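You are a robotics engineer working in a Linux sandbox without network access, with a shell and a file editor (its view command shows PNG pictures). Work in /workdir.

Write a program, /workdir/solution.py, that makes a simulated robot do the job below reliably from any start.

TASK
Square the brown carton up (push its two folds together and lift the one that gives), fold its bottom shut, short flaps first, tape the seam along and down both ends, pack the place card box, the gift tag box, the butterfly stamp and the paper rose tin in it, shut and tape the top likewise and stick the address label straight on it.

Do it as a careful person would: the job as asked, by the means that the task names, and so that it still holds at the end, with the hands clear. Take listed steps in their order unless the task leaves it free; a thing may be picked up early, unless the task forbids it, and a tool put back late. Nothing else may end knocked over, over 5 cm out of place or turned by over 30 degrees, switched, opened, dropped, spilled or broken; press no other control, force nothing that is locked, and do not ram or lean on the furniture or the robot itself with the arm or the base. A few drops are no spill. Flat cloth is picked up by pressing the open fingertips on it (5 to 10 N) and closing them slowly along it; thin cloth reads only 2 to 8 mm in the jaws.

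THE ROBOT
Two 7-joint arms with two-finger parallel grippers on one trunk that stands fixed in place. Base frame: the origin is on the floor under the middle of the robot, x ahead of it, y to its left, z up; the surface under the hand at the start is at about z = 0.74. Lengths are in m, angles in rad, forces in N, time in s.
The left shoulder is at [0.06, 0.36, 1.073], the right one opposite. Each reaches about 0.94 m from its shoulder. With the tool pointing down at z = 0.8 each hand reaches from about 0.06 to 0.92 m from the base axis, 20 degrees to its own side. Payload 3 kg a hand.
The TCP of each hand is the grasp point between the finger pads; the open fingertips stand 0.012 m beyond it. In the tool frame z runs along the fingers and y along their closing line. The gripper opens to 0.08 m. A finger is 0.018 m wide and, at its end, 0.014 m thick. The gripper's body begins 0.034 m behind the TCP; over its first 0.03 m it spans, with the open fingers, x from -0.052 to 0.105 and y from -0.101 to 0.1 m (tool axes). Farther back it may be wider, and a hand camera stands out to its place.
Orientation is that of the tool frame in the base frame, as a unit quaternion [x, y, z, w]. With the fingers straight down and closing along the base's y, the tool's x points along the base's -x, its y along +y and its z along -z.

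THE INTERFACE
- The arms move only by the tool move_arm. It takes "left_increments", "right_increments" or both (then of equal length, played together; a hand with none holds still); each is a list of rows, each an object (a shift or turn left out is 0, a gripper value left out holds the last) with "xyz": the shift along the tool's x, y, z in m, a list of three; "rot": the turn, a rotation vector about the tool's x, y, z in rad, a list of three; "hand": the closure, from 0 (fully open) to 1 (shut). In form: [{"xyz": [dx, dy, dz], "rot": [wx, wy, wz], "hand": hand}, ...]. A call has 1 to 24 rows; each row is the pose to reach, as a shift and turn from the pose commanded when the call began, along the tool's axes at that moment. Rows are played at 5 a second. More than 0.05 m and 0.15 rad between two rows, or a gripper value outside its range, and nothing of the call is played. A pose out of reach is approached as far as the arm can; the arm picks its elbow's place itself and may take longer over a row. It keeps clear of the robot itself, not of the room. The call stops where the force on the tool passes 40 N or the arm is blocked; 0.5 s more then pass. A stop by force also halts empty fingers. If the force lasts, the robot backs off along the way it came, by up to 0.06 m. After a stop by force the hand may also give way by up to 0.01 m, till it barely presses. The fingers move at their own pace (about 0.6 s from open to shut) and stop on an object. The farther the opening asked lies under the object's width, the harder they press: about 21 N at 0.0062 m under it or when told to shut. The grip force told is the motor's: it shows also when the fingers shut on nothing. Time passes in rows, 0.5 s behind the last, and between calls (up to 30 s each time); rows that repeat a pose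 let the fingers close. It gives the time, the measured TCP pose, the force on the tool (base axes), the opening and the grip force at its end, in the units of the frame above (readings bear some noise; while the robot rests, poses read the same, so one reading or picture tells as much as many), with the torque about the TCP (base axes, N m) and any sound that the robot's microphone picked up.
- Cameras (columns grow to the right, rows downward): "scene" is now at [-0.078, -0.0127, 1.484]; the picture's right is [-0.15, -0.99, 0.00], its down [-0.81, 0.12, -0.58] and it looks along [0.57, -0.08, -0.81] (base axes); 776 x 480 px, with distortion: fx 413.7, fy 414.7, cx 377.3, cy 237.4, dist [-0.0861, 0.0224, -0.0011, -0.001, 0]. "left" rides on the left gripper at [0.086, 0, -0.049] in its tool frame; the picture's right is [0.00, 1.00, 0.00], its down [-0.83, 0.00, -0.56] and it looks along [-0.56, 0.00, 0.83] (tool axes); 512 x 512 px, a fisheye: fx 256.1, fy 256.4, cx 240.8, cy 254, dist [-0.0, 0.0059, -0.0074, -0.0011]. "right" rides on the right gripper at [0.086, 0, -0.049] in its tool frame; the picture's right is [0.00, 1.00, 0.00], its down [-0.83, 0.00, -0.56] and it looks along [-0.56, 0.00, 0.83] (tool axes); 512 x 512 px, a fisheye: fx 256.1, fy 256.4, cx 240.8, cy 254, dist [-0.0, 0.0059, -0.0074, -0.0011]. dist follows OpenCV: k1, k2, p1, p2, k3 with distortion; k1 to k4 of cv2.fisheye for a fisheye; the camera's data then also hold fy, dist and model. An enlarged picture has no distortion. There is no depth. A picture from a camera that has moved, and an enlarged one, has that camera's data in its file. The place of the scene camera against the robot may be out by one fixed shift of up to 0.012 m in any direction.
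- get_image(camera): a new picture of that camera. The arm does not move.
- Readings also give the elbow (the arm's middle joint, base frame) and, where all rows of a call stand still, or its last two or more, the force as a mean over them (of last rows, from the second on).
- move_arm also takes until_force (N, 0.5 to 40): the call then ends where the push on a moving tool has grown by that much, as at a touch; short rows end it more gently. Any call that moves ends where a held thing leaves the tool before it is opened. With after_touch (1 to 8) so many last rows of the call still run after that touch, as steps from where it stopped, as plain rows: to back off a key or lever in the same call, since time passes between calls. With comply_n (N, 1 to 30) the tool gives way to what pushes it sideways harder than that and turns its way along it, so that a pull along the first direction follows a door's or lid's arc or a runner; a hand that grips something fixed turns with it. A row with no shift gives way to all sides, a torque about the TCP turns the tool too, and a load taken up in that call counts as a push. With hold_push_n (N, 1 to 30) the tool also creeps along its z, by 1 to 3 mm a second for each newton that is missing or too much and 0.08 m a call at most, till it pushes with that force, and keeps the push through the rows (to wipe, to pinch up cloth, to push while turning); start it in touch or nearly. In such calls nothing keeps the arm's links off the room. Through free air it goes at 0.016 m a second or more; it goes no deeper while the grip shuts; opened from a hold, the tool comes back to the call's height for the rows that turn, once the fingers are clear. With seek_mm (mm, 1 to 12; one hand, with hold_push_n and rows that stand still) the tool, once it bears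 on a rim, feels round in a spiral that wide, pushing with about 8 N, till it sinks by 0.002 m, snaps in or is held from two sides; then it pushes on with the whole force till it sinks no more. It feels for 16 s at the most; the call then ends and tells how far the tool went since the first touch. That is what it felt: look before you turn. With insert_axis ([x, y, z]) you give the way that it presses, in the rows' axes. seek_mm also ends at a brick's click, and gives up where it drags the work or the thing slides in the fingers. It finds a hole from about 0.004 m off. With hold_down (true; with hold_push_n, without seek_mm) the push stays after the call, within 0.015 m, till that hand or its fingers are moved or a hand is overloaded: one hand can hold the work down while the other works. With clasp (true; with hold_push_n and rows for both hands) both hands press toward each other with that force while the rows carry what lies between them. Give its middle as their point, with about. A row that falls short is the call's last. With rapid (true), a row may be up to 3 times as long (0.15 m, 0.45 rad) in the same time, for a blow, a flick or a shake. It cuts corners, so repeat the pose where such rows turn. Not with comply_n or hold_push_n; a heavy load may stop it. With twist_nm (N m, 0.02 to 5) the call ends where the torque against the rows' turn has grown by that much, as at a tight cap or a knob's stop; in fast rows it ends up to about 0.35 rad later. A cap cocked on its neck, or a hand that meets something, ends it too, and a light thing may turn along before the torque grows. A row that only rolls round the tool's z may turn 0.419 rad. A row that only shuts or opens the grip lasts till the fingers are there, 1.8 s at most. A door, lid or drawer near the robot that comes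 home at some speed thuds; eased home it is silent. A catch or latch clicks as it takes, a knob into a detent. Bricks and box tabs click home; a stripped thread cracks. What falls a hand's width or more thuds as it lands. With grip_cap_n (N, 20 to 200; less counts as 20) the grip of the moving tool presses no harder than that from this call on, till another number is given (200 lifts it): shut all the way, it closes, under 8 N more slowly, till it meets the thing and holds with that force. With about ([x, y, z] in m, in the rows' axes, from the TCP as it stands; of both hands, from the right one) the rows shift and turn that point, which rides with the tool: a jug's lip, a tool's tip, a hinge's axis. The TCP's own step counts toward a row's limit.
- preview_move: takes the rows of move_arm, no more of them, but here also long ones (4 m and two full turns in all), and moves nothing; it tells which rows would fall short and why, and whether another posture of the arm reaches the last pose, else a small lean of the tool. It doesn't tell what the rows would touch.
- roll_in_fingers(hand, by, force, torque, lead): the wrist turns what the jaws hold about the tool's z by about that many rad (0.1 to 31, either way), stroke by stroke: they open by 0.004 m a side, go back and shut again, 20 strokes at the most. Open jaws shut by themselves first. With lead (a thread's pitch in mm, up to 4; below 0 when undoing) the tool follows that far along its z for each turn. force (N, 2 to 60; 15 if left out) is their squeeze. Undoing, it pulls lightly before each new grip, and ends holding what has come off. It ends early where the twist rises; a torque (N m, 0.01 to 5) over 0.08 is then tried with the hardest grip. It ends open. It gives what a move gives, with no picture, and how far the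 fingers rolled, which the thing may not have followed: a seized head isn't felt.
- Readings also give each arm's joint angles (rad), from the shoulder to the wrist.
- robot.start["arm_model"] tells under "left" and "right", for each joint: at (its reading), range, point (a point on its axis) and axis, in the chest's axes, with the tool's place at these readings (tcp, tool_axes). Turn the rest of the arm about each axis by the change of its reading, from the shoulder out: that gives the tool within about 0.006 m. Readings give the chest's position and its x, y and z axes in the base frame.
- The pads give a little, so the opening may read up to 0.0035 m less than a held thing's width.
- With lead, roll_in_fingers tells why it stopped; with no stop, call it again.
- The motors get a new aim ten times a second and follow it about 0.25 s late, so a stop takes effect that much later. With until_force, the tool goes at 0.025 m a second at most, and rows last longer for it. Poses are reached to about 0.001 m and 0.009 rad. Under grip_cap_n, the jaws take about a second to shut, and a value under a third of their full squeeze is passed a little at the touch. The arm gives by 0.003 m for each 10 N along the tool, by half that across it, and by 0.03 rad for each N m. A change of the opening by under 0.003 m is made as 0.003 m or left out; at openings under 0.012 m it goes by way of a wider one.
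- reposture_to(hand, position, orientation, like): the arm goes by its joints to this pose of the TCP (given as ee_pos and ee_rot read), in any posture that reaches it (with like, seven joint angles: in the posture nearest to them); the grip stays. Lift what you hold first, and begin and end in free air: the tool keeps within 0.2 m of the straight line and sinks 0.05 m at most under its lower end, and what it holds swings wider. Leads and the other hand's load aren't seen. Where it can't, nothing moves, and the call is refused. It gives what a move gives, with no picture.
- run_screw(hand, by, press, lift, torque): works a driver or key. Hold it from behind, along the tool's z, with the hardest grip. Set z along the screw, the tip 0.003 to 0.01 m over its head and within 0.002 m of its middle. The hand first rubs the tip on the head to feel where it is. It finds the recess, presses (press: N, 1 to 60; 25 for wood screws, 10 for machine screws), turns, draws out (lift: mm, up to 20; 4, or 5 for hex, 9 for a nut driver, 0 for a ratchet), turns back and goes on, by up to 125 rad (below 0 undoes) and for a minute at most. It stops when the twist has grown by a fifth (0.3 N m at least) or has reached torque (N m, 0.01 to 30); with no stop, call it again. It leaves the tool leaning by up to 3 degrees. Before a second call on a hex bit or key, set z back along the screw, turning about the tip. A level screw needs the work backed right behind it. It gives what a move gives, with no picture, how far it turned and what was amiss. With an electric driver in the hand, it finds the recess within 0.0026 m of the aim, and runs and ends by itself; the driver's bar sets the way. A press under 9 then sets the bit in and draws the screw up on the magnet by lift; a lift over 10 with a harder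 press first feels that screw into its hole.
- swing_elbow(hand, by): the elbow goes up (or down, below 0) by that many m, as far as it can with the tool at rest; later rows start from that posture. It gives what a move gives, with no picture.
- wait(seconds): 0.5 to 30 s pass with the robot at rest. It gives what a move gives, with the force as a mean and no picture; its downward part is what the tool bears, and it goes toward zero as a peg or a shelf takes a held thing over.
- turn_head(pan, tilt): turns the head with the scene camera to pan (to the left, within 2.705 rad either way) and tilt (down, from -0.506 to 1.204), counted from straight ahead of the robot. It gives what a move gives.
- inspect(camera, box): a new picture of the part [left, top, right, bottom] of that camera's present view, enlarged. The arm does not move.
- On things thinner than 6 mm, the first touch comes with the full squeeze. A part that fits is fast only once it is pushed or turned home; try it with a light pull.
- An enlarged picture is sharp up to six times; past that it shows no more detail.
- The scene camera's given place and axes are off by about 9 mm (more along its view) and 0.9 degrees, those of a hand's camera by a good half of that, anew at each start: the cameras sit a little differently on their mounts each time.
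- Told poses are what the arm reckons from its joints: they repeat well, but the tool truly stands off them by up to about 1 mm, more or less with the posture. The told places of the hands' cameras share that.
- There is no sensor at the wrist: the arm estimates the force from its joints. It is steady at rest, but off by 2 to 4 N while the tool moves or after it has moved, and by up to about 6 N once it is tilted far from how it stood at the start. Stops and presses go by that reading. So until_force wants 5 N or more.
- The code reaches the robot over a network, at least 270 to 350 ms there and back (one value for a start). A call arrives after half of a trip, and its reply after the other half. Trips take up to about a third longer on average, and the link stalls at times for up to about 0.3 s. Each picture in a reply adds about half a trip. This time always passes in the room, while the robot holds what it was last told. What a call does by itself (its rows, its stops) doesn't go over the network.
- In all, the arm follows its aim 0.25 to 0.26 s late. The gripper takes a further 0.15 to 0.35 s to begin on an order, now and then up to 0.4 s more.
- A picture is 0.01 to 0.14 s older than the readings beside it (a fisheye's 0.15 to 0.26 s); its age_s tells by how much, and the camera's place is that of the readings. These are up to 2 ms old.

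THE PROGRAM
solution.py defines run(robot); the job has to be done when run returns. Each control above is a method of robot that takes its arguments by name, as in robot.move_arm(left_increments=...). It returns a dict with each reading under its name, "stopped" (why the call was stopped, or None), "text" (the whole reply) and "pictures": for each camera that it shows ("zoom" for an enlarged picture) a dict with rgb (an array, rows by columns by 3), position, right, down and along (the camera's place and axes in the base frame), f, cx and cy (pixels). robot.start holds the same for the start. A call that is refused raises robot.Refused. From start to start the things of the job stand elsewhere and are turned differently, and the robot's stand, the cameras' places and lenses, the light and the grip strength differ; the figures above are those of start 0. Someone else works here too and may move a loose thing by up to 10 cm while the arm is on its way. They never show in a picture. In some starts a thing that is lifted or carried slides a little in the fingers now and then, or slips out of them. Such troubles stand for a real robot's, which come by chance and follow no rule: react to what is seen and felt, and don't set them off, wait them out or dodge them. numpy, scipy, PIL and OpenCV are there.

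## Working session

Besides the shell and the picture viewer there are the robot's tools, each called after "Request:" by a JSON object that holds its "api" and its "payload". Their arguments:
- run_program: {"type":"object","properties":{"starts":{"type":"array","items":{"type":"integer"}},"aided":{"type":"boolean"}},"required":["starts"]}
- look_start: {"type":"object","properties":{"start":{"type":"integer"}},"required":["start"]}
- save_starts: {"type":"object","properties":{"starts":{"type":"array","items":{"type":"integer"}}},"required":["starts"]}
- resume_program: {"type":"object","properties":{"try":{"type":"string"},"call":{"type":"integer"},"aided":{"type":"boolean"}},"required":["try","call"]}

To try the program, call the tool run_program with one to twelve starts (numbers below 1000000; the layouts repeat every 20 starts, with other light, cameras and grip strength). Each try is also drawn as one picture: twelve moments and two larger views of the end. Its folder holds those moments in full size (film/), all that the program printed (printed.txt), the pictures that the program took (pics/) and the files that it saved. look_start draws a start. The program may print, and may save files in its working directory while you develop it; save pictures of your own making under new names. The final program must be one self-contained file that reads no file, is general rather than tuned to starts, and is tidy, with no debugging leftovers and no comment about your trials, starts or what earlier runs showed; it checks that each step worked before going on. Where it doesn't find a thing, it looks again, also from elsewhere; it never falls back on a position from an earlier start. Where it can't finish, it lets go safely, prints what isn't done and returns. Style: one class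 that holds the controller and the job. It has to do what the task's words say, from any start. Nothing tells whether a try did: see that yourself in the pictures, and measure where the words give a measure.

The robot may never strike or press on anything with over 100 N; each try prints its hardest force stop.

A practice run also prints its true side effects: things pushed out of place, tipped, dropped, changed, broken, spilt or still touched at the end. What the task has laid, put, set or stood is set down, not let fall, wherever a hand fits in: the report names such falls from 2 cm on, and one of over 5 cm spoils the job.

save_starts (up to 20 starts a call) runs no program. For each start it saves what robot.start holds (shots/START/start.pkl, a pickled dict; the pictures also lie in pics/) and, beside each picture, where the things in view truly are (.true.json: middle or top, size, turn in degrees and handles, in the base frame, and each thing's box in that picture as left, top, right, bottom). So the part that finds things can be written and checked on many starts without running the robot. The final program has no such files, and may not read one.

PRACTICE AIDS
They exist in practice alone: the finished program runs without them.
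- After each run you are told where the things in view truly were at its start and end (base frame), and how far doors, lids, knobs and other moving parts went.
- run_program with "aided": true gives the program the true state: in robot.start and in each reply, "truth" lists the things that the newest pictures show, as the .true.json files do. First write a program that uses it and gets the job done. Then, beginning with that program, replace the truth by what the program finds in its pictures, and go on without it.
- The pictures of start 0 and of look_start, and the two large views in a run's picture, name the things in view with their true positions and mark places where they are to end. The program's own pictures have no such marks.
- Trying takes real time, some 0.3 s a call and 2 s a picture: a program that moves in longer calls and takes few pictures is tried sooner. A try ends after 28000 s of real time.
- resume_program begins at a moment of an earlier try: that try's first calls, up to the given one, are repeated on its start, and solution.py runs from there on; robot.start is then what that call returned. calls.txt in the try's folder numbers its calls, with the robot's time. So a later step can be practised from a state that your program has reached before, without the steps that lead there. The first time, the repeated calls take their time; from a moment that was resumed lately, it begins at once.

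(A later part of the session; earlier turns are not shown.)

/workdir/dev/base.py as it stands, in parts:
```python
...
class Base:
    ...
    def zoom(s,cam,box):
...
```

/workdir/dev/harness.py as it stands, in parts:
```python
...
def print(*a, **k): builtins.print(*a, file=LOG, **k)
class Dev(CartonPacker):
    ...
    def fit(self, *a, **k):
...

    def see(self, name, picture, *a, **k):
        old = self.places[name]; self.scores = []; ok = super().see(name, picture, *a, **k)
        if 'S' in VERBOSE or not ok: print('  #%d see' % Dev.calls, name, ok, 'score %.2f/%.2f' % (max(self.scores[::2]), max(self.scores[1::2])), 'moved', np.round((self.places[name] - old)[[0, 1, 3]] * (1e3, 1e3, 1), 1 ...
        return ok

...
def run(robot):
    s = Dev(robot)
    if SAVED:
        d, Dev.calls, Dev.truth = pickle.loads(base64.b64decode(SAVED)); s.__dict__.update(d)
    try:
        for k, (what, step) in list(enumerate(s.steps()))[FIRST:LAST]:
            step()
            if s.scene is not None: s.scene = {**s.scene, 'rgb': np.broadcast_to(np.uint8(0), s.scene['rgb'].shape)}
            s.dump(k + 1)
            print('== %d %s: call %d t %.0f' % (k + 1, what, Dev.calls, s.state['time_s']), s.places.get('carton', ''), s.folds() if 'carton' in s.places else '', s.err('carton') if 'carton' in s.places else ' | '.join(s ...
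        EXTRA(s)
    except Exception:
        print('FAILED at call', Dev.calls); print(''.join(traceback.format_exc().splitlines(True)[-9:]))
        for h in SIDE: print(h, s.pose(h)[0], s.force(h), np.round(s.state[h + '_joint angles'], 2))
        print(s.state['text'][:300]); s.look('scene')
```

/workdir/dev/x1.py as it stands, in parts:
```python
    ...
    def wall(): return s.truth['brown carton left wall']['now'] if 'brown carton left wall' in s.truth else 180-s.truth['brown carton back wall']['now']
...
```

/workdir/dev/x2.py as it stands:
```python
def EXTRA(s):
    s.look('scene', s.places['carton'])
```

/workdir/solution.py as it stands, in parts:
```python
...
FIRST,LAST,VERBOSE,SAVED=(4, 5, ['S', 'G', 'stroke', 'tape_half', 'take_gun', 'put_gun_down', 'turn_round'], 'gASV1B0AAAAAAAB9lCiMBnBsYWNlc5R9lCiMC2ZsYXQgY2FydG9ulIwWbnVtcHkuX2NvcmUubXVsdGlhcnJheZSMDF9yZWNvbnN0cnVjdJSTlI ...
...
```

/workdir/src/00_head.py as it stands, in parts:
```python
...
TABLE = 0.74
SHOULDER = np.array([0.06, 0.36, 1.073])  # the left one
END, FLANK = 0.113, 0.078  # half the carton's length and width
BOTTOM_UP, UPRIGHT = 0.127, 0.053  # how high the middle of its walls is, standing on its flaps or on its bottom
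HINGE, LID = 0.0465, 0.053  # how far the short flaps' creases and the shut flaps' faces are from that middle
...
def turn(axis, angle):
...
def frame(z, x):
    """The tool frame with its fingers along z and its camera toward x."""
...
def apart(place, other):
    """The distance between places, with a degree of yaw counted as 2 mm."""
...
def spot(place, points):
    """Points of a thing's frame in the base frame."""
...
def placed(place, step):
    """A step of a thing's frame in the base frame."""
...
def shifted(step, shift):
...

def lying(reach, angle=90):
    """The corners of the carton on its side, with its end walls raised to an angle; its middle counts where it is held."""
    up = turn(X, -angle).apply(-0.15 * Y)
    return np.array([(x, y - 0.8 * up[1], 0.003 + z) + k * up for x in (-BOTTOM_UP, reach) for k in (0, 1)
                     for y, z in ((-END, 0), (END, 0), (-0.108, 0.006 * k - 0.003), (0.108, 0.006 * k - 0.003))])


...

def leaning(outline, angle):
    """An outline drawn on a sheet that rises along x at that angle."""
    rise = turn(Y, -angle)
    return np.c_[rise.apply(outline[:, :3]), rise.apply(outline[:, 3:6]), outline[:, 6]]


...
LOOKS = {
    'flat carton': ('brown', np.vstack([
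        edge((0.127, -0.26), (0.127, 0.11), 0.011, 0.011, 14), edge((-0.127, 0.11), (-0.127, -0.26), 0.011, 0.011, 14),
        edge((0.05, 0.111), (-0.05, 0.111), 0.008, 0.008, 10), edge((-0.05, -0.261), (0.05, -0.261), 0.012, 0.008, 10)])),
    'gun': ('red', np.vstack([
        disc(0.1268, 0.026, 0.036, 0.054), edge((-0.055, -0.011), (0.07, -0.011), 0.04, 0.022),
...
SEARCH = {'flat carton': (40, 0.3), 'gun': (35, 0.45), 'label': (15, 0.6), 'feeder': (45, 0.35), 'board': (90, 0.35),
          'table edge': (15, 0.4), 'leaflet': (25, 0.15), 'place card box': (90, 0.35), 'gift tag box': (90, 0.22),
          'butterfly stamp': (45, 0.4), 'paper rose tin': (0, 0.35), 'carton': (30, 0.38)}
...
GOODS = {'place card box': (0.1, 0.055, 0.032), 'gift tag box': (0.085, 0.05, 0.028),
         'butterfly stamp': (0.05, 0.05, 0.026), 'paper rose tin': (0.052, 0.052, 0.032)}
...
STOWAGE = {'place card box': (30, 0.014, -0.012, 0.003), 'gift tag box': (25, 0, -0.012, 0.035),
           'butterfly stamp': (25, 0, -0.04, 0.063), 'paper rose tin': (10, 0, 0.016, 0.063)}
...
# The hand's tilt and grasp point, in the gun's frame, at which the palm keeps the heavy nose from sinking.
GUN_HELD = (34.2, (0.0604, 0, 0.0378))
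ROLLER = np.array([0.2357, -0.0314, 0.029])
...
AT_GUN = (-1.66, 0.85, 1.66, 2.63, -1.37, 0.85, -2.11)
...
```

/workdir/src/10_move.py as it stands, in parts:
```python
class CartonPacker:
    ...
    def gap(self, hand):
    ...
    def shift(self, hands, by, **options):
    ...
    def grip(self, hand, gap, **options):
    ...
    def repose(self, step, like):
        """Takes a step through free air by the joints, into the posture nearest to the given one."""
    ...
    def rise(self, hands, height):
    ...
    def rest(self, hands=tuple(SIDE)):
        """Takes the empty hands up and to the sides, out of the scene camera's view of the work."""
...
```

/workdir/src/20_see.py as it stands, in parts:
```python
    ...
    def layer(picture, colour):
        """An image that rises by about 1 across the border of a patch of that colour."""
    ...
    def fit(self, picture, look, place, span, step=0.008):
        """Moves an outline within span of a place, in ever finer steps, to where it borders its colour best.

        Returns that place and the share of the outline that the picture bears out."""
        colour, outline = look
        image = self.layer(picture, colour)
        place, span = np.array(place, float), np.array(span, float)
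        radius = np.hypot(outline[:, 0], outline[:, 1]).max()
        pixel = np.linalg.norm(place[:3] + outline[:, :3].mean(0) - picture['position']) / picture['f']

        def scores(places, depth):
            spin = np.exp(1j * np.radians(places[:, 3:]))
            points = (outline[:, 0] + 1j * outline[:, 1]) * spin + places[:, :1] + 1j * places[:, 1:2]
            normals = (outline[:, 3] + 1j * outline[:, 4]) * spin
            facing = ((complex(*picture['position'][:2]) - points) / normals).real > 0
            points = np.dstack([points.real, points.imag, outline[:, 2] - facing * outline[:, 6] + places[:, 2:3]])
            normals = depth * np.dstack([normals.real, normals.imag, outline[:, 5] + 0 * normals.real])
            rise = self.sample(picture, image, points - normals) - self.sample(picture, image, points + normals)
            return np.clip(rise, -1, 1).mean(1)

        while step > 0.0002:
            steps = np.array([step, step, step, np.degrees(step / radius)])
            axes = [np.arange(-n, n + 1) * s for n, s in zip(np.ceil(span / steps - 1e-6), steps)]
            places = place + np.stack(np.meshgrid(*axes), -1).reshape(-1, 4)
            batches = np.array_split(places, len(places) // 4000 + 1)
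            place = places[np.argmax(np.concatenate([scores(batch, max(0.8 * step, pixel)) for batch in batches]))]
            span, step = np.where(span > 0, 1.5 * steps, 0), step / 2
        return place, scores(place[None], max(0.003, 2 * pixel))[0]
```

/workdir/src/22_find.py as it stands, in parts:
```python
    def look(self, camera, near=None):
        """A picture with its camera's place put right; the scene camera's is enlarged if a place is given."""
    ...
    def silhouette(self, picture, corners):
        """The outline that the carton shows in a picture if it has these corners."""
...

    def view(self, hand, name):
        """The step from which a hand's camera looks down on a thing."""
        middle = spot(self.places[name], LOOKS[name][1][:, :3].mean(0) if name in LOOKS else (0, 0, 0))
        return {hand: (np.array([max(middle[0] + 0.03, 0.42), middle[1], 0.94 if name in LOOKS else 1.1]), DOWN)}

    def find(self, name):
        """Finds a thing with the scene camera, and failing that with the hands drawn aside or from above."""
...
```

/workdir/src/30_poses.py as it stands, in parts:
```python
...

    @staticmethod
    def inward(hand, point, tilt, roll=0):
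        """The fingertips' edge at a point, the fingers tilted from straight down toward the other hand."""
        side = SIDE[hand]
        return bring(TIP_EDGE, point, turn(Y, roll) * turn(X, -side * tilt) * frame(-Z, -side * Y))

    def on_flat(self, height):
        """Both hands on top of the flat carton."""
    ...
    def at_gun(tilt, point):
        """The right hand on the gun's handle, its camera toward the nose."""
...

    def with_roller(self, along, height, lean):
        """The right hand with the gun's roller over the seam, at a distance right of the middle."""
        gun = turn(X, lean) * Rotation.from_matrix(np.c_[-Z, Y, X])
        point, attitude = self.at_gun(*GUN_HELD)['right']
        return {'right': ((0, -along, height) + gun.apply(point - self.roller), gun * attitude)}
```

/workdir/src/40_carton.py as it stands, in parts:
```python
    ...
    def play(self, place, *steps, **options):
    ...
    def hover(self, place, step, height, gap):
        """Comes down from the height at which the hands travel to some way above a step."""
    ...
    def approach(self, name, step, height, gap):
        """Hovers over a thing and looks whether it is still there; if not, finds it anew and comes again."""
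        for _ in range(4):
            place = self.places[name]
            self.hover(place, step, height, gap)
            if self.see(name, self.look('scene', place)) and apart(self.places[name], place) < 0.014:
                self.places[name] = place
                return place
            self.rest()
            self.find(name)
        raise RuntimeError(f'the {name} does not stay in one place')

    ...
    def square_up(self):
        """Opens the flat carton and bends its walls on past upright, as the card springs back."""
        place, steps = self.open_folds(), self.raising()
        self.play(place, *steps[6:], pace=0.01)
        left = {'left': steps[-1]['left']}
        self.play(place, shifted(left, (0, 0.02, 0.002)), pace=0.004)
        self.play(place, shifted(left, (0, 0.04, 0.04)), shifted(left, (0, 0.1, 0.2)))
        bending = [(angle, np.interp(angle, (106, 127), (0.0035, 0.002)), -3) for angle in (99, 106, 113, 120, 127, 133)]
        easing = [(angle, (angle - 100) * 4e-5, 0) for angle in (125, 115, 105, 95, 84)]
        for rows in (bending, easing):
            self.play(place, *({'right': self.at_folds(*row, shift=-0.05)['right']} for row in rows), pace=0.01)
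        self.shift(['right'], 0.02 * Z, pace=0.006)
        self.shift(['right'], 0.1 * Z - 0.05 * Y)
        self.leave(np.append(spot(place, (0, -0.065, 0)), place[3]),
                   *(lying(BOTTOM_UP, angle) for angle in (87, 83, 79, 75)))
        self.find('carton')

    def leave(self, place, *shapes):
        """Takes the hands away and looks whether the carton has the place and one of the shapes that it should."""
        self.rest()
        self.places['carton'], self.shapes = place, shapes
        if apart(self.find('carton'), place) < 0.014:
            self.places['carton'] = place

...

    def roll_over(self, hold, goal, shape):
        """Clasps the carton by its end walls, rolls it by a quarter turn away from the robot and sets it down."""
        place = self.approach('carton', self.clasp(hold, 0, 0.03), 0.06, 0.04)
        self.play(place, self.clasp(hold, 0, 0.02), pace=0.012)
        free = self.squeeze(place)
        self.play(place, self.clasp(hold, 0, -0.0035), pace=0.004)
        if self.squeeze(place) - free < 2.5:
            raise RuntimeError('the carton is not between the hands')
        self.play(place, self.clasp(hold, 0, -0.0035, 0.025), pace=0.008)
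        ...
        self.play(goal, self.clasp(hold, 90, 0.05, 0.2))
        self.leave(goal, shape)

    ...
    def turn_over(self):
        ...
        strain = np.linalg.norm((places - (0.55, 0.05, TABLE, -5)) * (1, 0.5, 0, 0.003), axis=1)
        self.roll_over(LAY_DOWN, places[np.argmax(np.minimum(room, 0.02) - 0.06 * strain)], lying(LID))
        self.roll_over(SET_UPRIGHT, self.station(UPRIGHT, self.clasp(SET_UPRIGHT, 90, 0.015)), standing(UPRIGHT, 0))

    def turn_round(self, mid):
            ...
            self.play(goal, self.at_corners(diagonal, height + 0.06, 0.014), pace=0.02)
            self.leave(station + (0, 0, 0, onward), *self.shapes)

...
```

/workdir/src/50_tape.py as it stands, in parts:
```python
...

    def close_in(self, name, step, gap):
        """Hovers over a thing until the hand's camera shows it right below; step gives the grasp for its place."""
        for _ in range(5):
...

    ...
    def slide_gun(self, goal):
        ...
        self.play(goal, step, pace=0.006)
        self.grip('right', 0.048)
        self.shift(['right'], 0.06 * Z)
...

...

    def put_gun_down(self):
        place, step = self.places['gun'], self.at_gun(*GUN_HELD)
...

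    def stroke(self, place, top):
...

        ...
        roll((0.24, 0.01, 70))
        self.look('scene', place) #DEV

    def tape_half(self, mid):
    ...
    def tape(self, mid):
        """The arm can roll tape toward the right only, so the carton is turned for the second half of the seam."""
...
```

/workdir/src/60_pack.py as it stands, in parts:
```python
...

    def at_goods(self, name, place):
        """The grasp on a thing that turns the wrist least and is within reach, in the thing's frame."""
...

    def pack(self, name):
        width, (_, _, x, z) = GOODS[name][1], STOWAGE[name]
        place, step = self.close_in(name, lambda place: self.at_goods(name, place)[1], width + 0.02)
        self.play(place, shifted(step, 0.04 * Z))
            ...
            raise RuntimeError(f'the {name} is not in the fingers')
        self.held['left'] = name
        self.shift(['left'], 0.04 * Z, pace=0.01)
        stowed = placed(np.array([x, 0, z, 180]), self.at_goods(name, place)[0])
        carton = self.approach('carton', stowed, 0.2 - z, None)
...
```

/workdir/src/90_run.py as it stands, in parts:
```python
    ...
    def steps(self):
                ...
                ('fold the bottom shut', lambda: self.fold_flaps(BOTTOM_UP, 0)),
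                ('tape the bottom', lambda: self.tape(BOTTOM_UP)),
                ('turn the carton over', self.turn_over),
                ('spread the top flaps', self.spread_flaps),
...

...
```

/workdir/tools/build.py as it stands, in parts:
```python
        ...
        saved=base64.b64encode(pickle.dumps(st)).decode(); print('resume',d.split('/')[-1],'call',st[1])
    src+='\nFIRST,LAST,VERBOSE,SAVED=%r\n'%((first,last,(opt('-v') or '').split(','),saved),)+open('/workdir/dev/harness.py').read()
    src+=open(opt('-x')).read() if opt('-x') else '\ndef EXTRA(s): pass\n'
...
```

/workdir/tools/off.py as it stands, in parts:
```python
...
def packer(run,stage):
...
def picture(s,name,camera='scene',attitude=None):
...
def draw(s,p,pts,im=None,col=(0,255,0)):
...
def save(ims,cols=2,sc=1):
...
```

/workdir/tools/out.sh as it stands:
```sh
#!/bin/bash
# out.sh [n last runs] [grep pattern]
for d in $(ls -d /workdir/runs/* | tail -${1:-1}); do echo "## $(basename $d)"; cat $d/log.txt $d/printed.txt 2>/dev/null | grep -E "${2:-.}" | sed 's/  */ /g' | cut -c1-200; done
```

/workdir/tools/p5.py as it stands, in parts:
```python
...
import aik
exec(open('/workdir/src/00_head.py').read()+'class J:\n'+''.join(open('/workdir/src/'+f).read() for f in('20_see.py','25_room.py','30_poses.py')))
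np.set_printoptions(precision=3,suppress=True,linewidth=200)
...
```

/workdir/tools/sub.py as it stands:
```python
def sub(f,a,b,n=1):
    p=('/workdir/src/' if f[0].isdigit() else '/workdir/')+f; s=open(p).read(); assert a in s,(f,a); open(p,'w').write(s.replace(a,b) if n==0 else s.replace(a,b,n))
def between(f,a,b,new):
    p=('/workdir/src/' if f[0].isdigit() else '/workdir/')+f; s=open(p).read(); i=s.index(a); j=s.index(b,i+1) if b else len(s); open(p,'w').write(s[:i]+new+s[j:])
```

View /tmp/m.png

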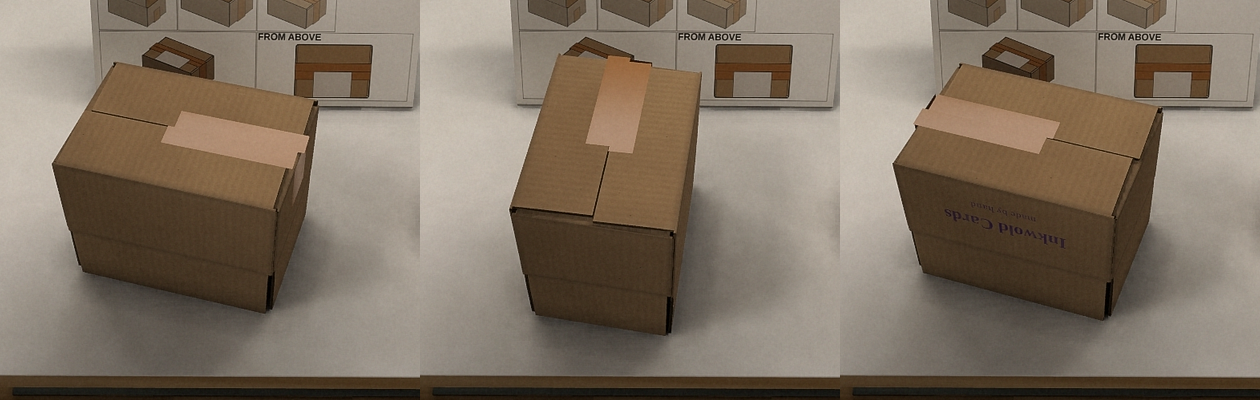

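```bash
cd /workdir; python3 - <<'E'
exec(open('/workdir/tools/sub.py').read())
between('50_tape.py',"    def close_in(","    def put_gun_down(",'''    def grasp(self, name, grasps, width, like=None):
        """Hovers until the hand's camera shows a thing right below, then grips it; grasps gives the step for a place."""
        for _ in range(6):
            place = self.places[name]
            step = grasps(place)
            (hand, (_, attitude)), = step.items()
            before = shifted(step, attitude.apply(-0.04 * Z))
            if like:
                self.rise([hand], 1.05)
                self.repose(placed(place, shifted(step, 0.26 * Z)), like)
            self.hover(place, step, 0.09, min(width + 0.022, 0.08))
            if not self.see(name, self.look(hand)):
                self.rest()
                self.find(name)
            elif apart(self.places[name], place) < 0.012:
                self.play(self.places[name], before)
                if self.play(self.places[name], step, pace=0.005, until_force=14):
                    self.grip(hand, 0)
                    if abs(self.gap(hand) - width) < 0.006:
                        return step
                    self.grip(hand, min(width + 0.022, 0.08))
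                self.play(self.places[name], before, pace=0.01)
        raise RuntimeError(f'the {name} could not be gripped')

    def slide_gun(self, goal):
        """Slides the gun over the table, held by the top of its handle so that the hand clears the label feeder."""
        step = self.grasp('gun', lambda place: self.at_gun(0, (0.04, 0, 0.047)), HANDLE, AT_GUN)
        self.play(goal, step, pace=0.006)
        self.grip('right', 2 * HANDLE)
        self.shift(['right'], 0.06 * Z)
        self.places['gun'] = goal

    def take_gun(self):
        self.grasp('gun', lambda place: self.at_gun(*GUN_HELD), HANDLE, AT_GUN)
        self.held['right'] = 'gun'
        self.shift(['right'], 0.04 * Z, pace=0.008)
        self.rise(['right'], 1.05)

''')
sub('50_tape.py',"self.grip('right', 0.048)","self.grip('right', 2 * HANDLE)")
sub('00_head.py',"(0.0604, 0, 0.0378))","(0.057, 0, 0.0378))\nHANDLE = 0.022")
between('60_pack.py',"        place, step = self.close_in(","        self.held['left']","        self.grasp(name, lambda place: self.best_grasp(name, place), width)\n")
between('60_pack.py',"    def at_goods(","    def pack(",'''    def best_grasp(self, name, place):
        """Of the ways round in which a thing can be gripped, the one that is in reach and turns the wrist least."""
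        length, width, _ = GOODS[name]
        options = []
        for yaw in range(0, 360, 180 if length > width else 90 if SEARCH[name][0] else 15):
            step, azimuth = placed(np.array([0, 0, 0, yaw]), self.at_goods(name)), (place[3] + yaw) % 360
            point, attitude = placed(place, step)['left']
            stretch = np.linalg.norm(point - attitude.apply(0.207 * Z) - SHOULDER)
            options.append((abs(azimuth - 165) + 200 * (azimuth > 256) + 4000 * max(stretch - 0.76, 0), yaw, step))
        return min(options)[2]

''')
sub('60_pack.py',"self.at_goods(name, place)[0]","self.at_goods(name)")
sub('30_poses.py',"    def with_roller(",'''    @staticmethod
    def at_goods(name):
        """The left hand across a thing, pitched so that its camera stays above the carton's wall."""
        pitch, along, _, _ = STOWAGE[name]
        return {'left': (np.array([along, 0, GOODS[name][2] - 0.003]), turn(Y, -pitch) * frame(-Z, X))}

    def with_roller(''')
sub('50_tape.py',"        self.look('scene', place) #DEV\n","")
sub('90_run.py',"                ('tape the bottom', lambda: self.tape(BOTTOM_UP)),\n","""                ('tape the bottom', lambda: self.tape(BOTTOM_UP)),
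""")
E
python3 tools/build.py 4 8 -r 063 -v F,stroke,roll_over,spread_flaps,pack -x dev/x2.py
```

```text
resume 063_start7 call 95
```

Request:
{"api": "resume_program", "payload": {"try": "063_start7", "call": 95, "aided": true}}

```text
start 7: the program ran to its end; ended at 622 s after 223 calls; force stops 0; side effects: none; picture: runs/065_start7/film.png
truly, at the start (base frame, m): brown carton middle [0.51, 0.07, 0.742], turned -90.0 degrees; place card box middle [0.523, 0.368, 0.762], turned 101.0 degrees; brown carton inside top [0.465, 0.07, 0.818], turned -90.0 degrees; gift tag box middle [0.502, 0.46, 0.76], turned 101.0 degrees; butterfly stamp middle [0.653, 0.393, 0.759], turned 106.0 degrees; paper rose tin middle [0.635, 0.486, 0.762], turned 101.0 degrees; address label middle [0.544, -0.435, 0.815], turned -90.0 degrees; carton leaflet middle [0.83, -0.02, 0.873], turned -90.0 degrees; brown carton back top flap middle [0.599, -0.08, 0.751], turned to 0.0 degrees (shut 90.0, open 0.0); brown carton back wall middle [0.51, -0.08, 0.751], turned to 178.0 degrees (shut 90.0, open 0.0); red parcel tape gun middle [0.53, -0.29, 0.769], turned 0.0 degrees; order board middle [0.575, 0.426, 0.743], turned 101.0 degrees; brown carton front top flap middle [0.599, 0.07, 0.742], turned to 0.0 degrees (shut 90.0, open 0.0); brown carton back bottom flap middle [0.421, -0.08, 0.751], turned to 0.0 degrees (shut 90.0, open 0.0); brown carton left top flap middle [0.595, 0.105, 0.748], turned to 0.0 degrees (shut 90.0, open 0.0); brown carton left bottom flap middle [0.425, 0.105, 0.748], turned to 0.0 degrees (shut 90.0, open 0.0)
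truly, at the end (base frame, m): brown carton middle [0.48, 0.126, 0.792], turned 75.0 degrees; place card box middle [0.523, 0.368, 0.762], turned 101.0 degrees; gift tag box middle [0.502, 0.46, 0.76], turned 101.0 degrees; butterfly stamp middle [0.653, 0.393, 0.759], turned 106.0 degrees; paper rose tin middle [0.635, 0.486, 0.762], turned 101.0 degrees; address label middle [0.544, -0.435, 0.815], turned -90.0 degrees; brown carton right top flap middle [0.584, 0.216, 0.877], turned to 1.4 degrees (shut 90.0, open 0.0); label feeder middle [0.57, -0.435, 0.777], turned -90.0 degrees; red parcel tape gun middle [0.513, -0.289, 0.769], turned 1.0 degrees; order board middle [0.575, 0.426, 0.743], turned 101.0 degrees; brown carton right wall middle [0.584, 0.217, 0.792], turned to 87.5 degrees (shut 90.0, open 0.0); brown carton front top flap middle [0.481, 0.126, 0.881], turned to 0.4 degrees (shut 90.0, open 0.0); brown carton back top flap middle [0.63, 0.093, 0.881], turned to 0.9 degrees (shut 90.0, open 0.0); brown carton right bottom flap middle [0.576, 0.18, 0.746], turned to 89.9 degrees (shut 90.0, open 0.0); brown carton back wall middle [0.63, 0.092, 0.792], turned to 92.5 degrees (shut 90.0, open 0.0); brown carton front bottom flap middle [0.517, 0.116, 0.742], turned to 90.2 degrees (shut 90.0, open 0.0)
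truly, parts that move: brown carton back top flap turns from 90 (shut) to 0 (open) degrees: 0 at the start, 0 to 1.1 on the way, 0.9 at the end; brown carton back wall turns from 90 (shut) to 0 (open) degrees: 178 at the start, 92.5 to 178 on the way, 92.5 at the end; brown carton front top flap turns from 90 (shut) to 0 (open) degrees: 0 at the start, 0 to 1.8 on the way, 0.4 at the end; brown carton back bottom flap turns from 90 (shut) to 0 (open) degrees: 0 at the start, 0 to 90.3 on the way, 90.2 at the end; brown carton left top flap turns from 90 (shut) to 0 (open) degrees: 0 at the start, 0 to 2.1 on the way, 1.4 at the end; brown carton left bottom flap turns from 90 (shut) to 0 (open) degrees: 0 at the start, 0 to 90.5 on the way, 89.9 at the end; brown carton left wall turns from 90 (shut) to 0 (open) degrees: 87.4 at the start, 87.4 to 87.5 on the way, 87.5 at the end; brown carton front bottom flap turns from 90 (shut) to 0 (open) degrees: 37.9 at the start, 37.9 to 90.3 on the way, 90.2 at the end
```

```bash
cd /workdir; tools/out.sh | sed 's/bbf90 //; s/fbf90 //; s/lbf90 //; s/rbf90 //'
```

```text
## 065_start7
 #125 stroke:905 r[-4.9 1.4 -0.7] 0.022 btf1 ftf1 rw87 
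 #126 stroke:906 r[-4.5 1. 0.3] 0.022 btf1 ftf1 rw87 
 #127 stroke:907 r[-4.5 0.9 -0.2] 0.022 btf1 ftf1 rw87 
 #128 stroke:907 r[-4.3 1.6 -0.5] 0.022 btf1 ftf1 rw87 
 #129 stroke:907 r[-4.7 0.5 0.8] 0.022 btf1 ftf1 rw87 
 #130 stroke:907 r[-5.4 -1.8 7.6] 0.022 btf1 ftf1 rw87 
 #132 stroke:908 r[-4.1 3.3 5.9] 0.022 btf1 ftf1 rw87 
 #133 stroke:909 r[-3.6 2.4 5.7] 0.022 btf1 ftf1 rw87 
 #134 stroke:910 r[-6. -1.4 4.6] 0.022 btf1 ftf1 rw87 
 #135 stroke:911 r[-6. 0.5 -2.1] 0.022 btf1 ftf1 rw87 
 #137 stroke:912 r[-5.5 0.8 -2.4] 0.022 btf1 ftf1 rw87 
 #140 stroke:912 r[-6.8 -2.5 -2.2] 0.022 btf1 ftf1 rw87 
 #141 stroke:912 r[-8.1 -5.4 -1.7] 0.022 btf1 rw87 
 #142 stroke:913 r[-6.9 -4.1 0.1] 0.022 btf1 rw87 
 #143 stroke:914 r[-6.8 -4. -1.5] 0.022 btf1 rw87 
 #144 stroke:915 r[-5.6 1.2 -2.3] 0.022 btf1 rw87 
 #145 stroke:916 r[-6.4 1. -3.7] 0.022 btf1 rw87 
 #207 stroke:905 r[-4.3 1.8 -1.7] 0.022 ftf1 rw87 
 #208 stroke:906 r[-4. 0.7 -0.7] 0.022 ftf1 rw87 
 #209 stroke:907 r[-4.1 0.8 -0.8] 0.022 ftf1 rw87 
 #210 stroke:907 r[-4.6 -0.2 -0.7] 0.022 ftf1 rw87 
 #211 stroke:907 r[-5.5 -1.7 2.9] 0.022 ftf1 rw87 
 #212 stroke:907 r[-5.6 -2.5 5.9] 0.022 ftf1 rw87 
 #213 stroke:907 r[-5.8 -3.1 8.6] 0.022 ftf1 rw87 
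 #214 stroke:908 r[-4.4 1.8 7.2] 0.022 rw87 
 #215 stroke:909 r[-4.8 2.7 5.9] 0.022 rw87 
 #216 stroke:910 r[-4.5 2.4 5.2] 0.022 rw87 
 #217 stroke:911 r[-5.6 1.2 -0.6] 0.022 rw87 
 #218 stroke:911 r[-6.2 1. -3. ] 0.022 rw87 
 #219 stroke:912 r[-5.8 1. -3.1] 0.022 rw87 
 #220 stroke:912 r[-7. -2.1 -2.6] 0.022 rw87 
 #222 stroke:912 r[-7.8 -4.6 -2.1] 0.022 rw87 
 #224 stroke:912 r[-8.2 -5.7 -1.5] 0.022 ftf1 rw87 
 #225 stroke:913 r[-7.9 -6.4 -1.3] 0.022 ftf1 rw87 
 #226 stroke:914 r[-7.8 -8.5 -0.7] 0.022 ftf1 rw87 
 #227 stroke:915 r[-5.5 0.7 -2. ] 0.022 ftf1 rw87 
 #228 stroke:916 r[-5.2 2.2 -3.2] 0.022 rw87 
== 5 tape the bottom: call 242 t 478 [ 0.505 0.05 0.74 -17.795] btf1 rw87 carton 0.7 -0.7 -1.8
 #247 roll_over:751 l[ 2.7 -0.5 0. ] 0.040 r[-2.8 0.8 -1.9] 0.040 btf1 rw87 
 #248 roll_over:753 l[ 4.4 6.5 -1.4] 0.040 r[-4.1 -6.5 -0.9] 0.040 btf1 rw87 
 #249 roll_over:756 l[ 4. 5.2 -3.4] 0.040 r[-4.6 -6.6 -1.4] 0.040 btf1 rw87 
 #250 roll_over:757 l[2.8 6.6 0.4] 0.040 r[-2.8 -6.4 -1.3] 0.040 rw87 
 #251 roll_over:759 l[2.1 9.2 4.2] 0.041 r[-2.4 -5.1 5.7] 0.039 rw87 
 #252 roll_over:760 l[ 2.7 -2.7 -1.1] 0.040 r[-2.9 1.5 0.8] 0.040 rw87 
 #253 roll_over:761 l[ 4. -1.7 -3.3] 0.040 r[-4.4 1.5 1. ] 0.040 rw87 
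 #254 roll_over:762 l[ 1.4 -1.1 0.5] 0.040 r[-4.4 0.3 0. ] 0.040 rw87 
 #265 roll_over:751 l[ 1.5 -0.8 1. ] 0.040 r[-4.1 0.8 -2. ] 0.040 rw87 
 #266 roll_over:753 l[3.6 8.7 1.6] 0.040 r[-5.6 -8.5 -0.2] 0.040 ltf1 rtf2 rw87 
 #267 roll_over:756 l[2.1 8.1 0.6] 0.040 r[-4.1 -8. -4.2] 0.041 ltf1 rtf2 rw87 
 #268 roll_over:757 l[6.3 9. 0.5] 0.040 r[-7.3 -7.2 -1.9] 0.040 ltf2 rtf2 rw87 
 #269 roll_over:759 l[7.4 8.2 1.6] 0.040 r[-6.8 -6.9 2.2] 0.040 lbf89 ltf2 rbf89 rtf2 rw87 
 #270 roll_over:760 l[ 3.3 -3.7 -0.8] 0.040 r[-3.1 0.7 -0.7] 0.040 lbf89 ltf1 rbf89 rtf1 rw87 
 #271 roll_over:761 l[ 4. -2. -1.1] 0.040 r[-4.5 0.7 -0.5] 0.040 lbf89 ltf1 rbf89 rtf1 rw87 
 #272 roll_over:762 l[ 3. -0.8 0.2] 0.040 r[-2.6 0.7 -0.7] 0.040 lbf89 ltf1 rbf89 rtf1 rw87 
== 6 turn the carton over: call 278 t 548 [ 0.555 0.11 0.74 -15. ] lbf89 ltf1 rbf89 rtf1 rw87 carton 0.0 1.0 0.0
 #282 see carton False score 0.28/0.28 moved [0. 0. 0.] err carton 0.0 1.0 0.0
 #292 see carton False score 0.38/0.38 moved [0. 0. 0.] err carton -0.6 -4.9 6.1
 #301 see carton False score 0.38/0.38 moved [0. 0. 0.] err carton 1.9 -4.9 6.1
 #311 see carton False score 0.37/0.37 moved [0. 0. 0.] err carton 0.3 -4.6 5.7
FAILED at call 317
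Traceback (most recent call last):
 File "solution.py", line 1052, in run
 step()
 ~~~~^^
 File "solution.py", line 837, in spread_flaps
 place = self.approach('carton', start, 0.08, 0.032)
 File "solution.py", line 656, in approach
 raise RuntimeError(f'the {name} does not stay in one place')
RuntimeError: the carton does not stay in one place
left [0.6 0.4 1.08] [ 1.5 -0.6 -0.4] [-1.58 0.57 1.7 2.04 -0.6 1.25 0.35]
right [ 0.6 -0.4 1.08] [-0.7 1.8 1.8] [-1.59 0.56 1.7 2.04 -0.6 1.24 0.36]
2.12 times; it has an f, cx and cy of its own
```

```bash
cd /workdir; ls runs/065_start7/pics/*.png | tail -9 | xargs -n1 basename | tr '\n' ' '; cat > /tmp/a.py <<'E'
exec(open('/workdir/tools/off.py').read())
s=packer('065',6); ims=[]; pl=np.array([0.555,0.109,TABLE,-15]); fs=sorted(glob.glob(s.dir+'/pics/*zoom.png'))
for f in fs[-8:-6]:
    p=picture(s,f.split('/')[-1][:-4]); s.places['carton']=pl; look=s.silhouette(p,s.shapes[0]); r=s.fit(p,look,pl,(0.015,0.015,0,8),0.005); print(r[0]-pl,round(r[1],2))
    ims.append(draw(s,p,spot(pl,look[1][:,:3]))[0:420,100:650])
    ims.append((np.dstack([s.layer(p,'brown')]*3)*255).astype(np.uint8)[0:420,100:650])
p=picture(s,fs[-6].split('/')[-1][:-4]); r=s.fit(p,look,pl,(0.015,0.015,0,8),0.005); print(r[0]-pl,round(r[1],2))
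ims[0]=draw(s,p,spot(pl,look[1][:,:3]))[0:420,100:650]; ims[1]=(np.dstack([s.layer(p,'brown')]*3)*255).astype(np.uint8)[0:420,100:650]
save(ims,2,1)
E
python3 /tmp/a.py
```

```text
332_zoom.png 339_zoom.png 343_zoom.png 348_zoom.png 352_zoom.png 359_zoom.png 363_zoom.png 369_zoom.png 370_scene.png [-0.003 -0.005  0.    -0.133] 0.28
[-0.001 -0.005  0.     6.122] 0.54
[-0.003 -0.006  0.    -0.133] 0.38
```

View /tmp/m.png

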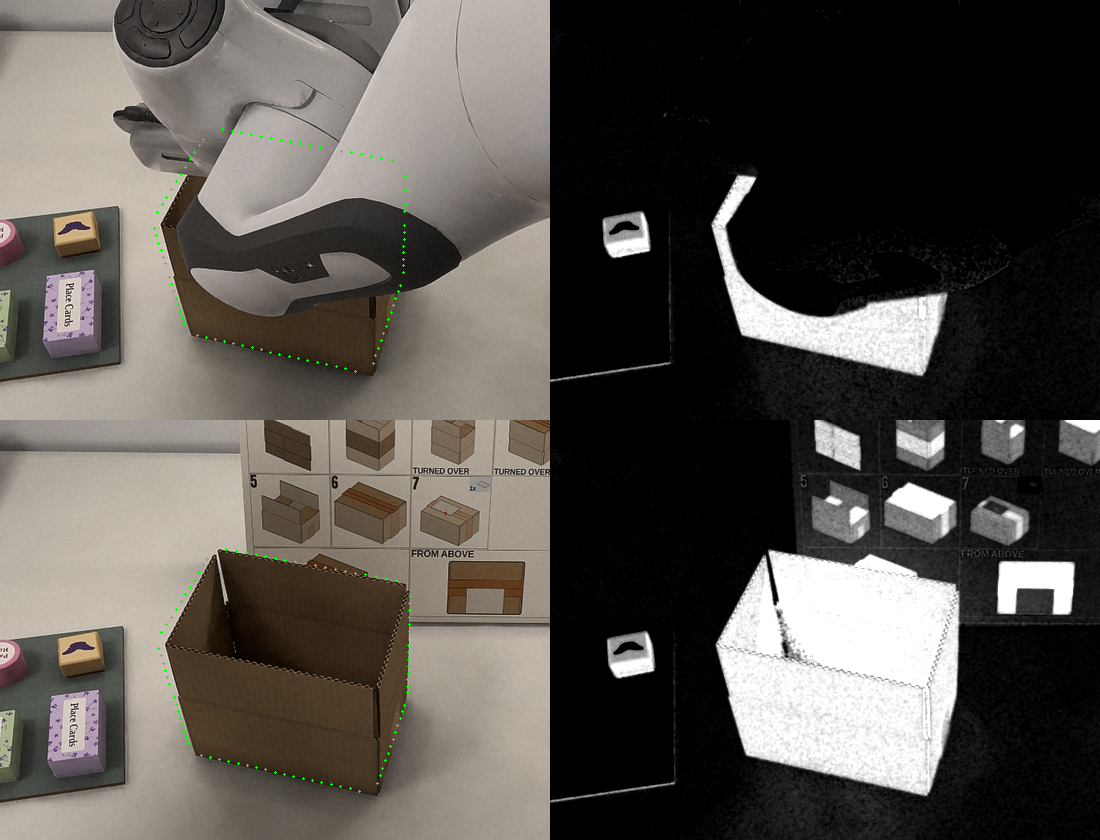

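```bash
cd /workdir; python3 - <<'E'
exec(open('/workdir/tools/sub.py').read())
sub('20_see.py',"""            place = places[np.argmax(np.concatenate([scores(batch, max(0.8 * step, pixel)) for batch in batches]))]
""","""            depths = {max(0.8 * step, pixel), max(0.8 * step, slack)}
            place = places[np.argmax(np.concatenate([sum(scores(batch, depth) for depth in depths) for batch in batches]))]
""")
sub('20_see.py',"\n        def scores(","        slack = max(min(step, 0.005), pixel)\n\n        def scores(")
between('22_find.py',"    def see(","    def view(",'''    def see(self, name, picture, reach=0.12, shown=1.0):
        """Finds a thing near where it was, else within reach of there. Tells whether it shows.

        shown is the share of it that is expected to be in view."""
        turned, least = SEARCH[name]
        looks = [self.silhouette(picture, shape) for shape in self.shapes] if name == 'carton' else [LOOKS[name]]

        def near(place):
            return max((self.fit(picture, look, place, (0.015, 0.015, 0, min(turned, 8)), 0.005) for look in looks),
                       key=lambda fitted: fitted[1])

        place, score = near(self.places[name])
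        if score < 0.65:
            look = looks[len(looks) // 2]
            step = 0.005 + 0.045 * np.hypot(look[1][:, 0], look[1][:, 1]).max()
            other, better = near(self.fit(picture, look, self.places[name], (reach, reach, 0, turned), step)[0])
            if better > score + 0.03:
                place, score = other, better
        if score >= least * shown:
            self.places[name] = place
        return score >= least * shown

''')
between('00_head.py',"def lying(","def leaning(",'''def lying(reach, *angles):
    """Corners of the carton on its side, for each angle of its end walls. Its middle counts where it is held."""
    return [np.array([(x, y - 0.8 * up[1], 0.003 + z) + k * up for x in (-BOTTOM_UP, reach) for k in (0, 1)
                      for y, z in ((-END, 0), (END, 0), (-0.108, 0.006 * k - 0.003), (0.108, 0.006 * k - 0.003))])
            for up in (turn(X, -angle).apply(-0.15 * Y) for angle in angles)]


def standing(mid, fold):
    """Corners of the standing carton with its long flaps folded in by an angle, for each shear that it may have."""
    rim = (0.0765 - 0.075 * np.sin(np.radians(fold)), 0.108, mid + 0.051 + 0.075 * np.cos(np.radians(fold)))
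    corners = [rim] + [(x, y, z) for x, y in ((FLANK, 0.108), (0.073, END)) for z in (0.002, mid + 0.05)]
    if fold <= 0:
        corners.append((0.072, END, mid + 0.122))
    return [np.array([(a * x, b * y + shear * a * x, z) for x, y, z in corners for a in (-1, 1) for b in (-1, 1)])
            for shear in (-0.04, 0, 0.04)]


''')
f='40_carton.py'
sub(f,"*(lying(BOTTOM_UP, angle) for angle in (87, 83, 79, 75)))","lying(BOTTOM_UP, 87, 83, 79, 75))")
sub(f,"place[3]),\n                   lying","place[3]), lying")
sub(f,"def leave(self, place, *shapes)","def leave(self, place, shapes)")
sub(f,"lying(LID))","lying(LID, 87.5, 90))")
sub(f,"*self.shapes)","self.shapes)")
sub(f,"def roll_over(self, hold, goal, shape)","def roll_over(self, hold, goal, shapes)")
sub(f,"self.leave(goal, shape)","self.leave(goal, shapes)")
sub(f,"self.look('scene', place)) and apart","self.look('scene', place), shown=0.5) and apart")
sub('dev/harness.py',"'score %.2f/%.2f' % (max(self.scores[::2]), max(self.scores[1::2]))","'score %.2f' % max(self.scores)")
E
cat > /tmp/a.py <<'E'
exec(open('/workdir/tools/off.py').read())
def test(run,st,pics,pl,shapes):
    s=packer(run,st); s.shapes=shapes
    for n in pics:
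        p=picture(s,n); s.places['carton']=np.array(pl); t=time.time(); f=s.fit; sc=[]
        s.fit=lambda *a:(lambda r:(sc.append(round(r[1],2)),r)[1])(f(*a)); ok=s.see('carton',p); del s.fit
        print(n,ok,(s.places['carton']-pl)[[0,1,3]],np.array(sc),'%.1fs'%(time.time()-t))
test('065',6,('332','339','343'),[0.555,0.109,TABLE,-15],standing(UPRIGHT,0))
test('058',2,('095','100'),[0.507,0.0515,TABLE,-15],standing(BOTTOM_UP,0))
test('064',5 if 0 else 4,(),0,0) if 0 else 0
s=packer('063',4); fs=[f.split('/')[-1][:3] for f in sorted(glob.glob(s.dir+'/pics/*zoom.png'))]
test('063',4,fs[-2:],[0.510,0.052,TABLE,-15],standing(BOTTOM_UP,40))
E
python3 /tmp/a.py
```

```text
332 False [0. 0. 0.] [0.24 0.28 0.31 0.29 0.24 0.29 0.31] 0.4s
339 True [-0.002 -0.003  0.407] [0.53 0.55 0.67] 0.1s
343 True [-0.003 -0.006  0.   ] [0.36 0.39 0.38 0.38 0.36 0.38 0.37] 0.4s
095 True [-0.004 -0.004  0.133] [0.59 0.74 0.66] 0.1s
100 True [-0.004 -0.004  0.133] [0.58 0.74 0.66] 0.1s
123 True [-0.004 -0.003  0.392] [0.68 0.62 0.46] 0.1s
154 True [-0.004 -0.003  0.654] [0.67 0.63 0.45] 0.1s
```

```bash
cd /workdir
python3 - <<'E'
exec(open('/workdir/tools/sub.py').read())
sub('dev/harness.py',"    try:\n        for k,","    if SAVED and FIRST == 6: s.shapes = standing(UPRIGHT, 0)\n    try:\n        for k,")
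sub('dev/harness.py',"        EXTRA(s)\n","            if 'pack' in what: print('   ', *['%s %s' % (n[:5], np.round(np.r_[turn(Z, -s.places['carton'][3]).apply(s.truth[n]['centre'] - s.places['carton'][:3]) * 1e3, s.truth[n]['yaw'] or 0, s.truth[n].get('tilt', 0)])) for n in GOODS if n not in s.places])\n        EXTRA(s)\n")
E
python3 tools/build.py 6 12 -r 065 -v S,F,spread_flaps,pack,fold_short_flaps,fold_long_flaps,grasp -x dev/x2.py
```

```text
resume 065_start7 call 278
```

Request:
{"api": "resume_program", "payload": {"try": "065_start7", "call": 278, "aided": true}}

```text
start 7: the program ran to its end; ended at 743 s after 105 calls; force stops 0; side effects: none; picture: runs/066_start7/film.png
truly, at the start (base frame, m): brown carton middle [0.51, 0.07, 0.742], turned -90.0 degrees; place card box middle [0.523, 0.368, 0.762], turned 101.0 degrees; brown carton inside top [0.465, 0.07, 0.818], turned -90.0 degrees; gift tag box middle [0.502, 0.46, 0.76], turned 101.0 degrees; butterfly stamp middle [0.653, 0.393, 0.759], turned 106.0 degrees; paper rose tin middle [0.635, 0.486, 0.762], turned 101.0 degrees; address label middle [0.544, -0.435, 0.815], turned -90.0 degrees; carton leaflet middle [0.83, -0.02, 0.873], turned -90.0 degrees; brown carton back top flap middle [0.599, -0.08, 0.751], turned to 0.0 degrees (shut 90.0, open 0.0); brown carton back wall middle [0.51, -0.08, 0.751], turned to 178.0 degrees (shut 90.0, open 0.0); red parcel tape gun middle [0.53, -0.29, 0.769], turned 0.0 degrees; order board middle [0.575, 0.426, 0.743], turned 101.0 degrees; brown carton front top flap middle [0.599, 0.07, 0.742], turned to 0.0 degrees (shut 90.0, open 0.0); brown carton back bottom flap middle [0.421, -0.08, 0.751], turned to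 0.0 degrees (shut 90.0, open 0.0); brown carton left top flap middle [0.595, 0.105, 0.748], turned to 0.0 degrees (shut 90.0, open 0.0); brown carton left bottom flap middle [0.425, 0.105, 0.748], turned to 0.0 degrees (shut 90.0, open 0.0)
truly, at the end (base frame, m): brown carton middle [0.475, 0.128, 0.792], turned 75.0 degrees; place card box middle [0.543, 0.116, 0.76], turned 74.0 degrees; gift tag box middle [0.545, 0.114, 0.79], turned 74.0 degrees; butterfly stamp middle [0.517, 0.122, 0.817], turned 75.0 degrees; paper rose tin middle [0.57, 0.108, 0.82], turned 100.0 degrees; address label middle [0.544, -0.435, 0.815], turned -90.0 degrees; brown carton back top flap middle [0.651, 0.087, 0.87], turned to -44.8 degrees (shut 90.0, open 0.0); brown carton front top flap middle [0.45, 0.135, 0.871], turned to -42.4 degrees (shut 90.0, open 0.0); brown carton right top flap middle [0.571, 0.182, 0.839], turned to 90.5 degrees (shut 90.0, open 0.0); brown carton left top flap middle [0.529, 0.04, 0.84], turned to 88.3 degrees (shut 90.0, open 0.0); brown carton back wall middle [0.625, 0.094, 0.792], turned to 92.5 degrees (shut 90.0, open 0.0); carton leaflet middle [0.83, -0.02, 0.873], turned -90.0 degrees; brown carton right wall middle [0.579, 0.219, 0.792], turned to 87.5 degrees (shut 90.0, open 0.0); brown carton left wall middle [0.521, 0.003, 0.792], turned to 87.5 degrees (shut 90.0, open 0.0); brown carton back bottom flap middle [0.588, 0.104, 0.742], turned to 90.0 degrees (shut 90.0, open 0.0); brown carton front bottom flap middle [0.512, 0.118, 0.742], turned to 90.1 degrees (shut 90.0, open 0.0)
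truly, parts that move: brown carton back top flap turns from 90 (shut) to 0 (open) degrees: 0 at the start, -88.5 to 1.1 on the way, -44.8 at the end; brown carton back wall turns from 90 (shut) to 0 (open) degrees: 178 at the start, 92.5 to 178 on the way, 92.5 at the end; brown carton front top flap turns from 90 (shut) to 0 (open) degrees: 0 at the start, -84.1 to 1.8 on the way, -42.4 at the end; brown carton back bottom flap turns from 90 (shut) to 0 (open) degrees: 0 at the start, 0 to 90.3 on the way, 90 at the end; brown carton left top flap turns from 90 (shut) to 0 (open) degrees: 0 at the start, 0 to 165.9 on the way, 88.3 at the end; brown carton left bottom flap turns from 90 (shut) to 0 (open) degrees: 0 at the start, 0 to 90.5 on the way, 89.8 at the end; brown carton left wall turns from 90 (shut) to 0 (open) degrees: 87.4 at the start, 87.4 to 87.5 on the way, 87.5 at the end; brown carton front bottom flap turns from 90 (shut) to 0 (open) degrees: 37.9 at the start, 37.9 to 90.3 on the way, 90.1 at the end
```

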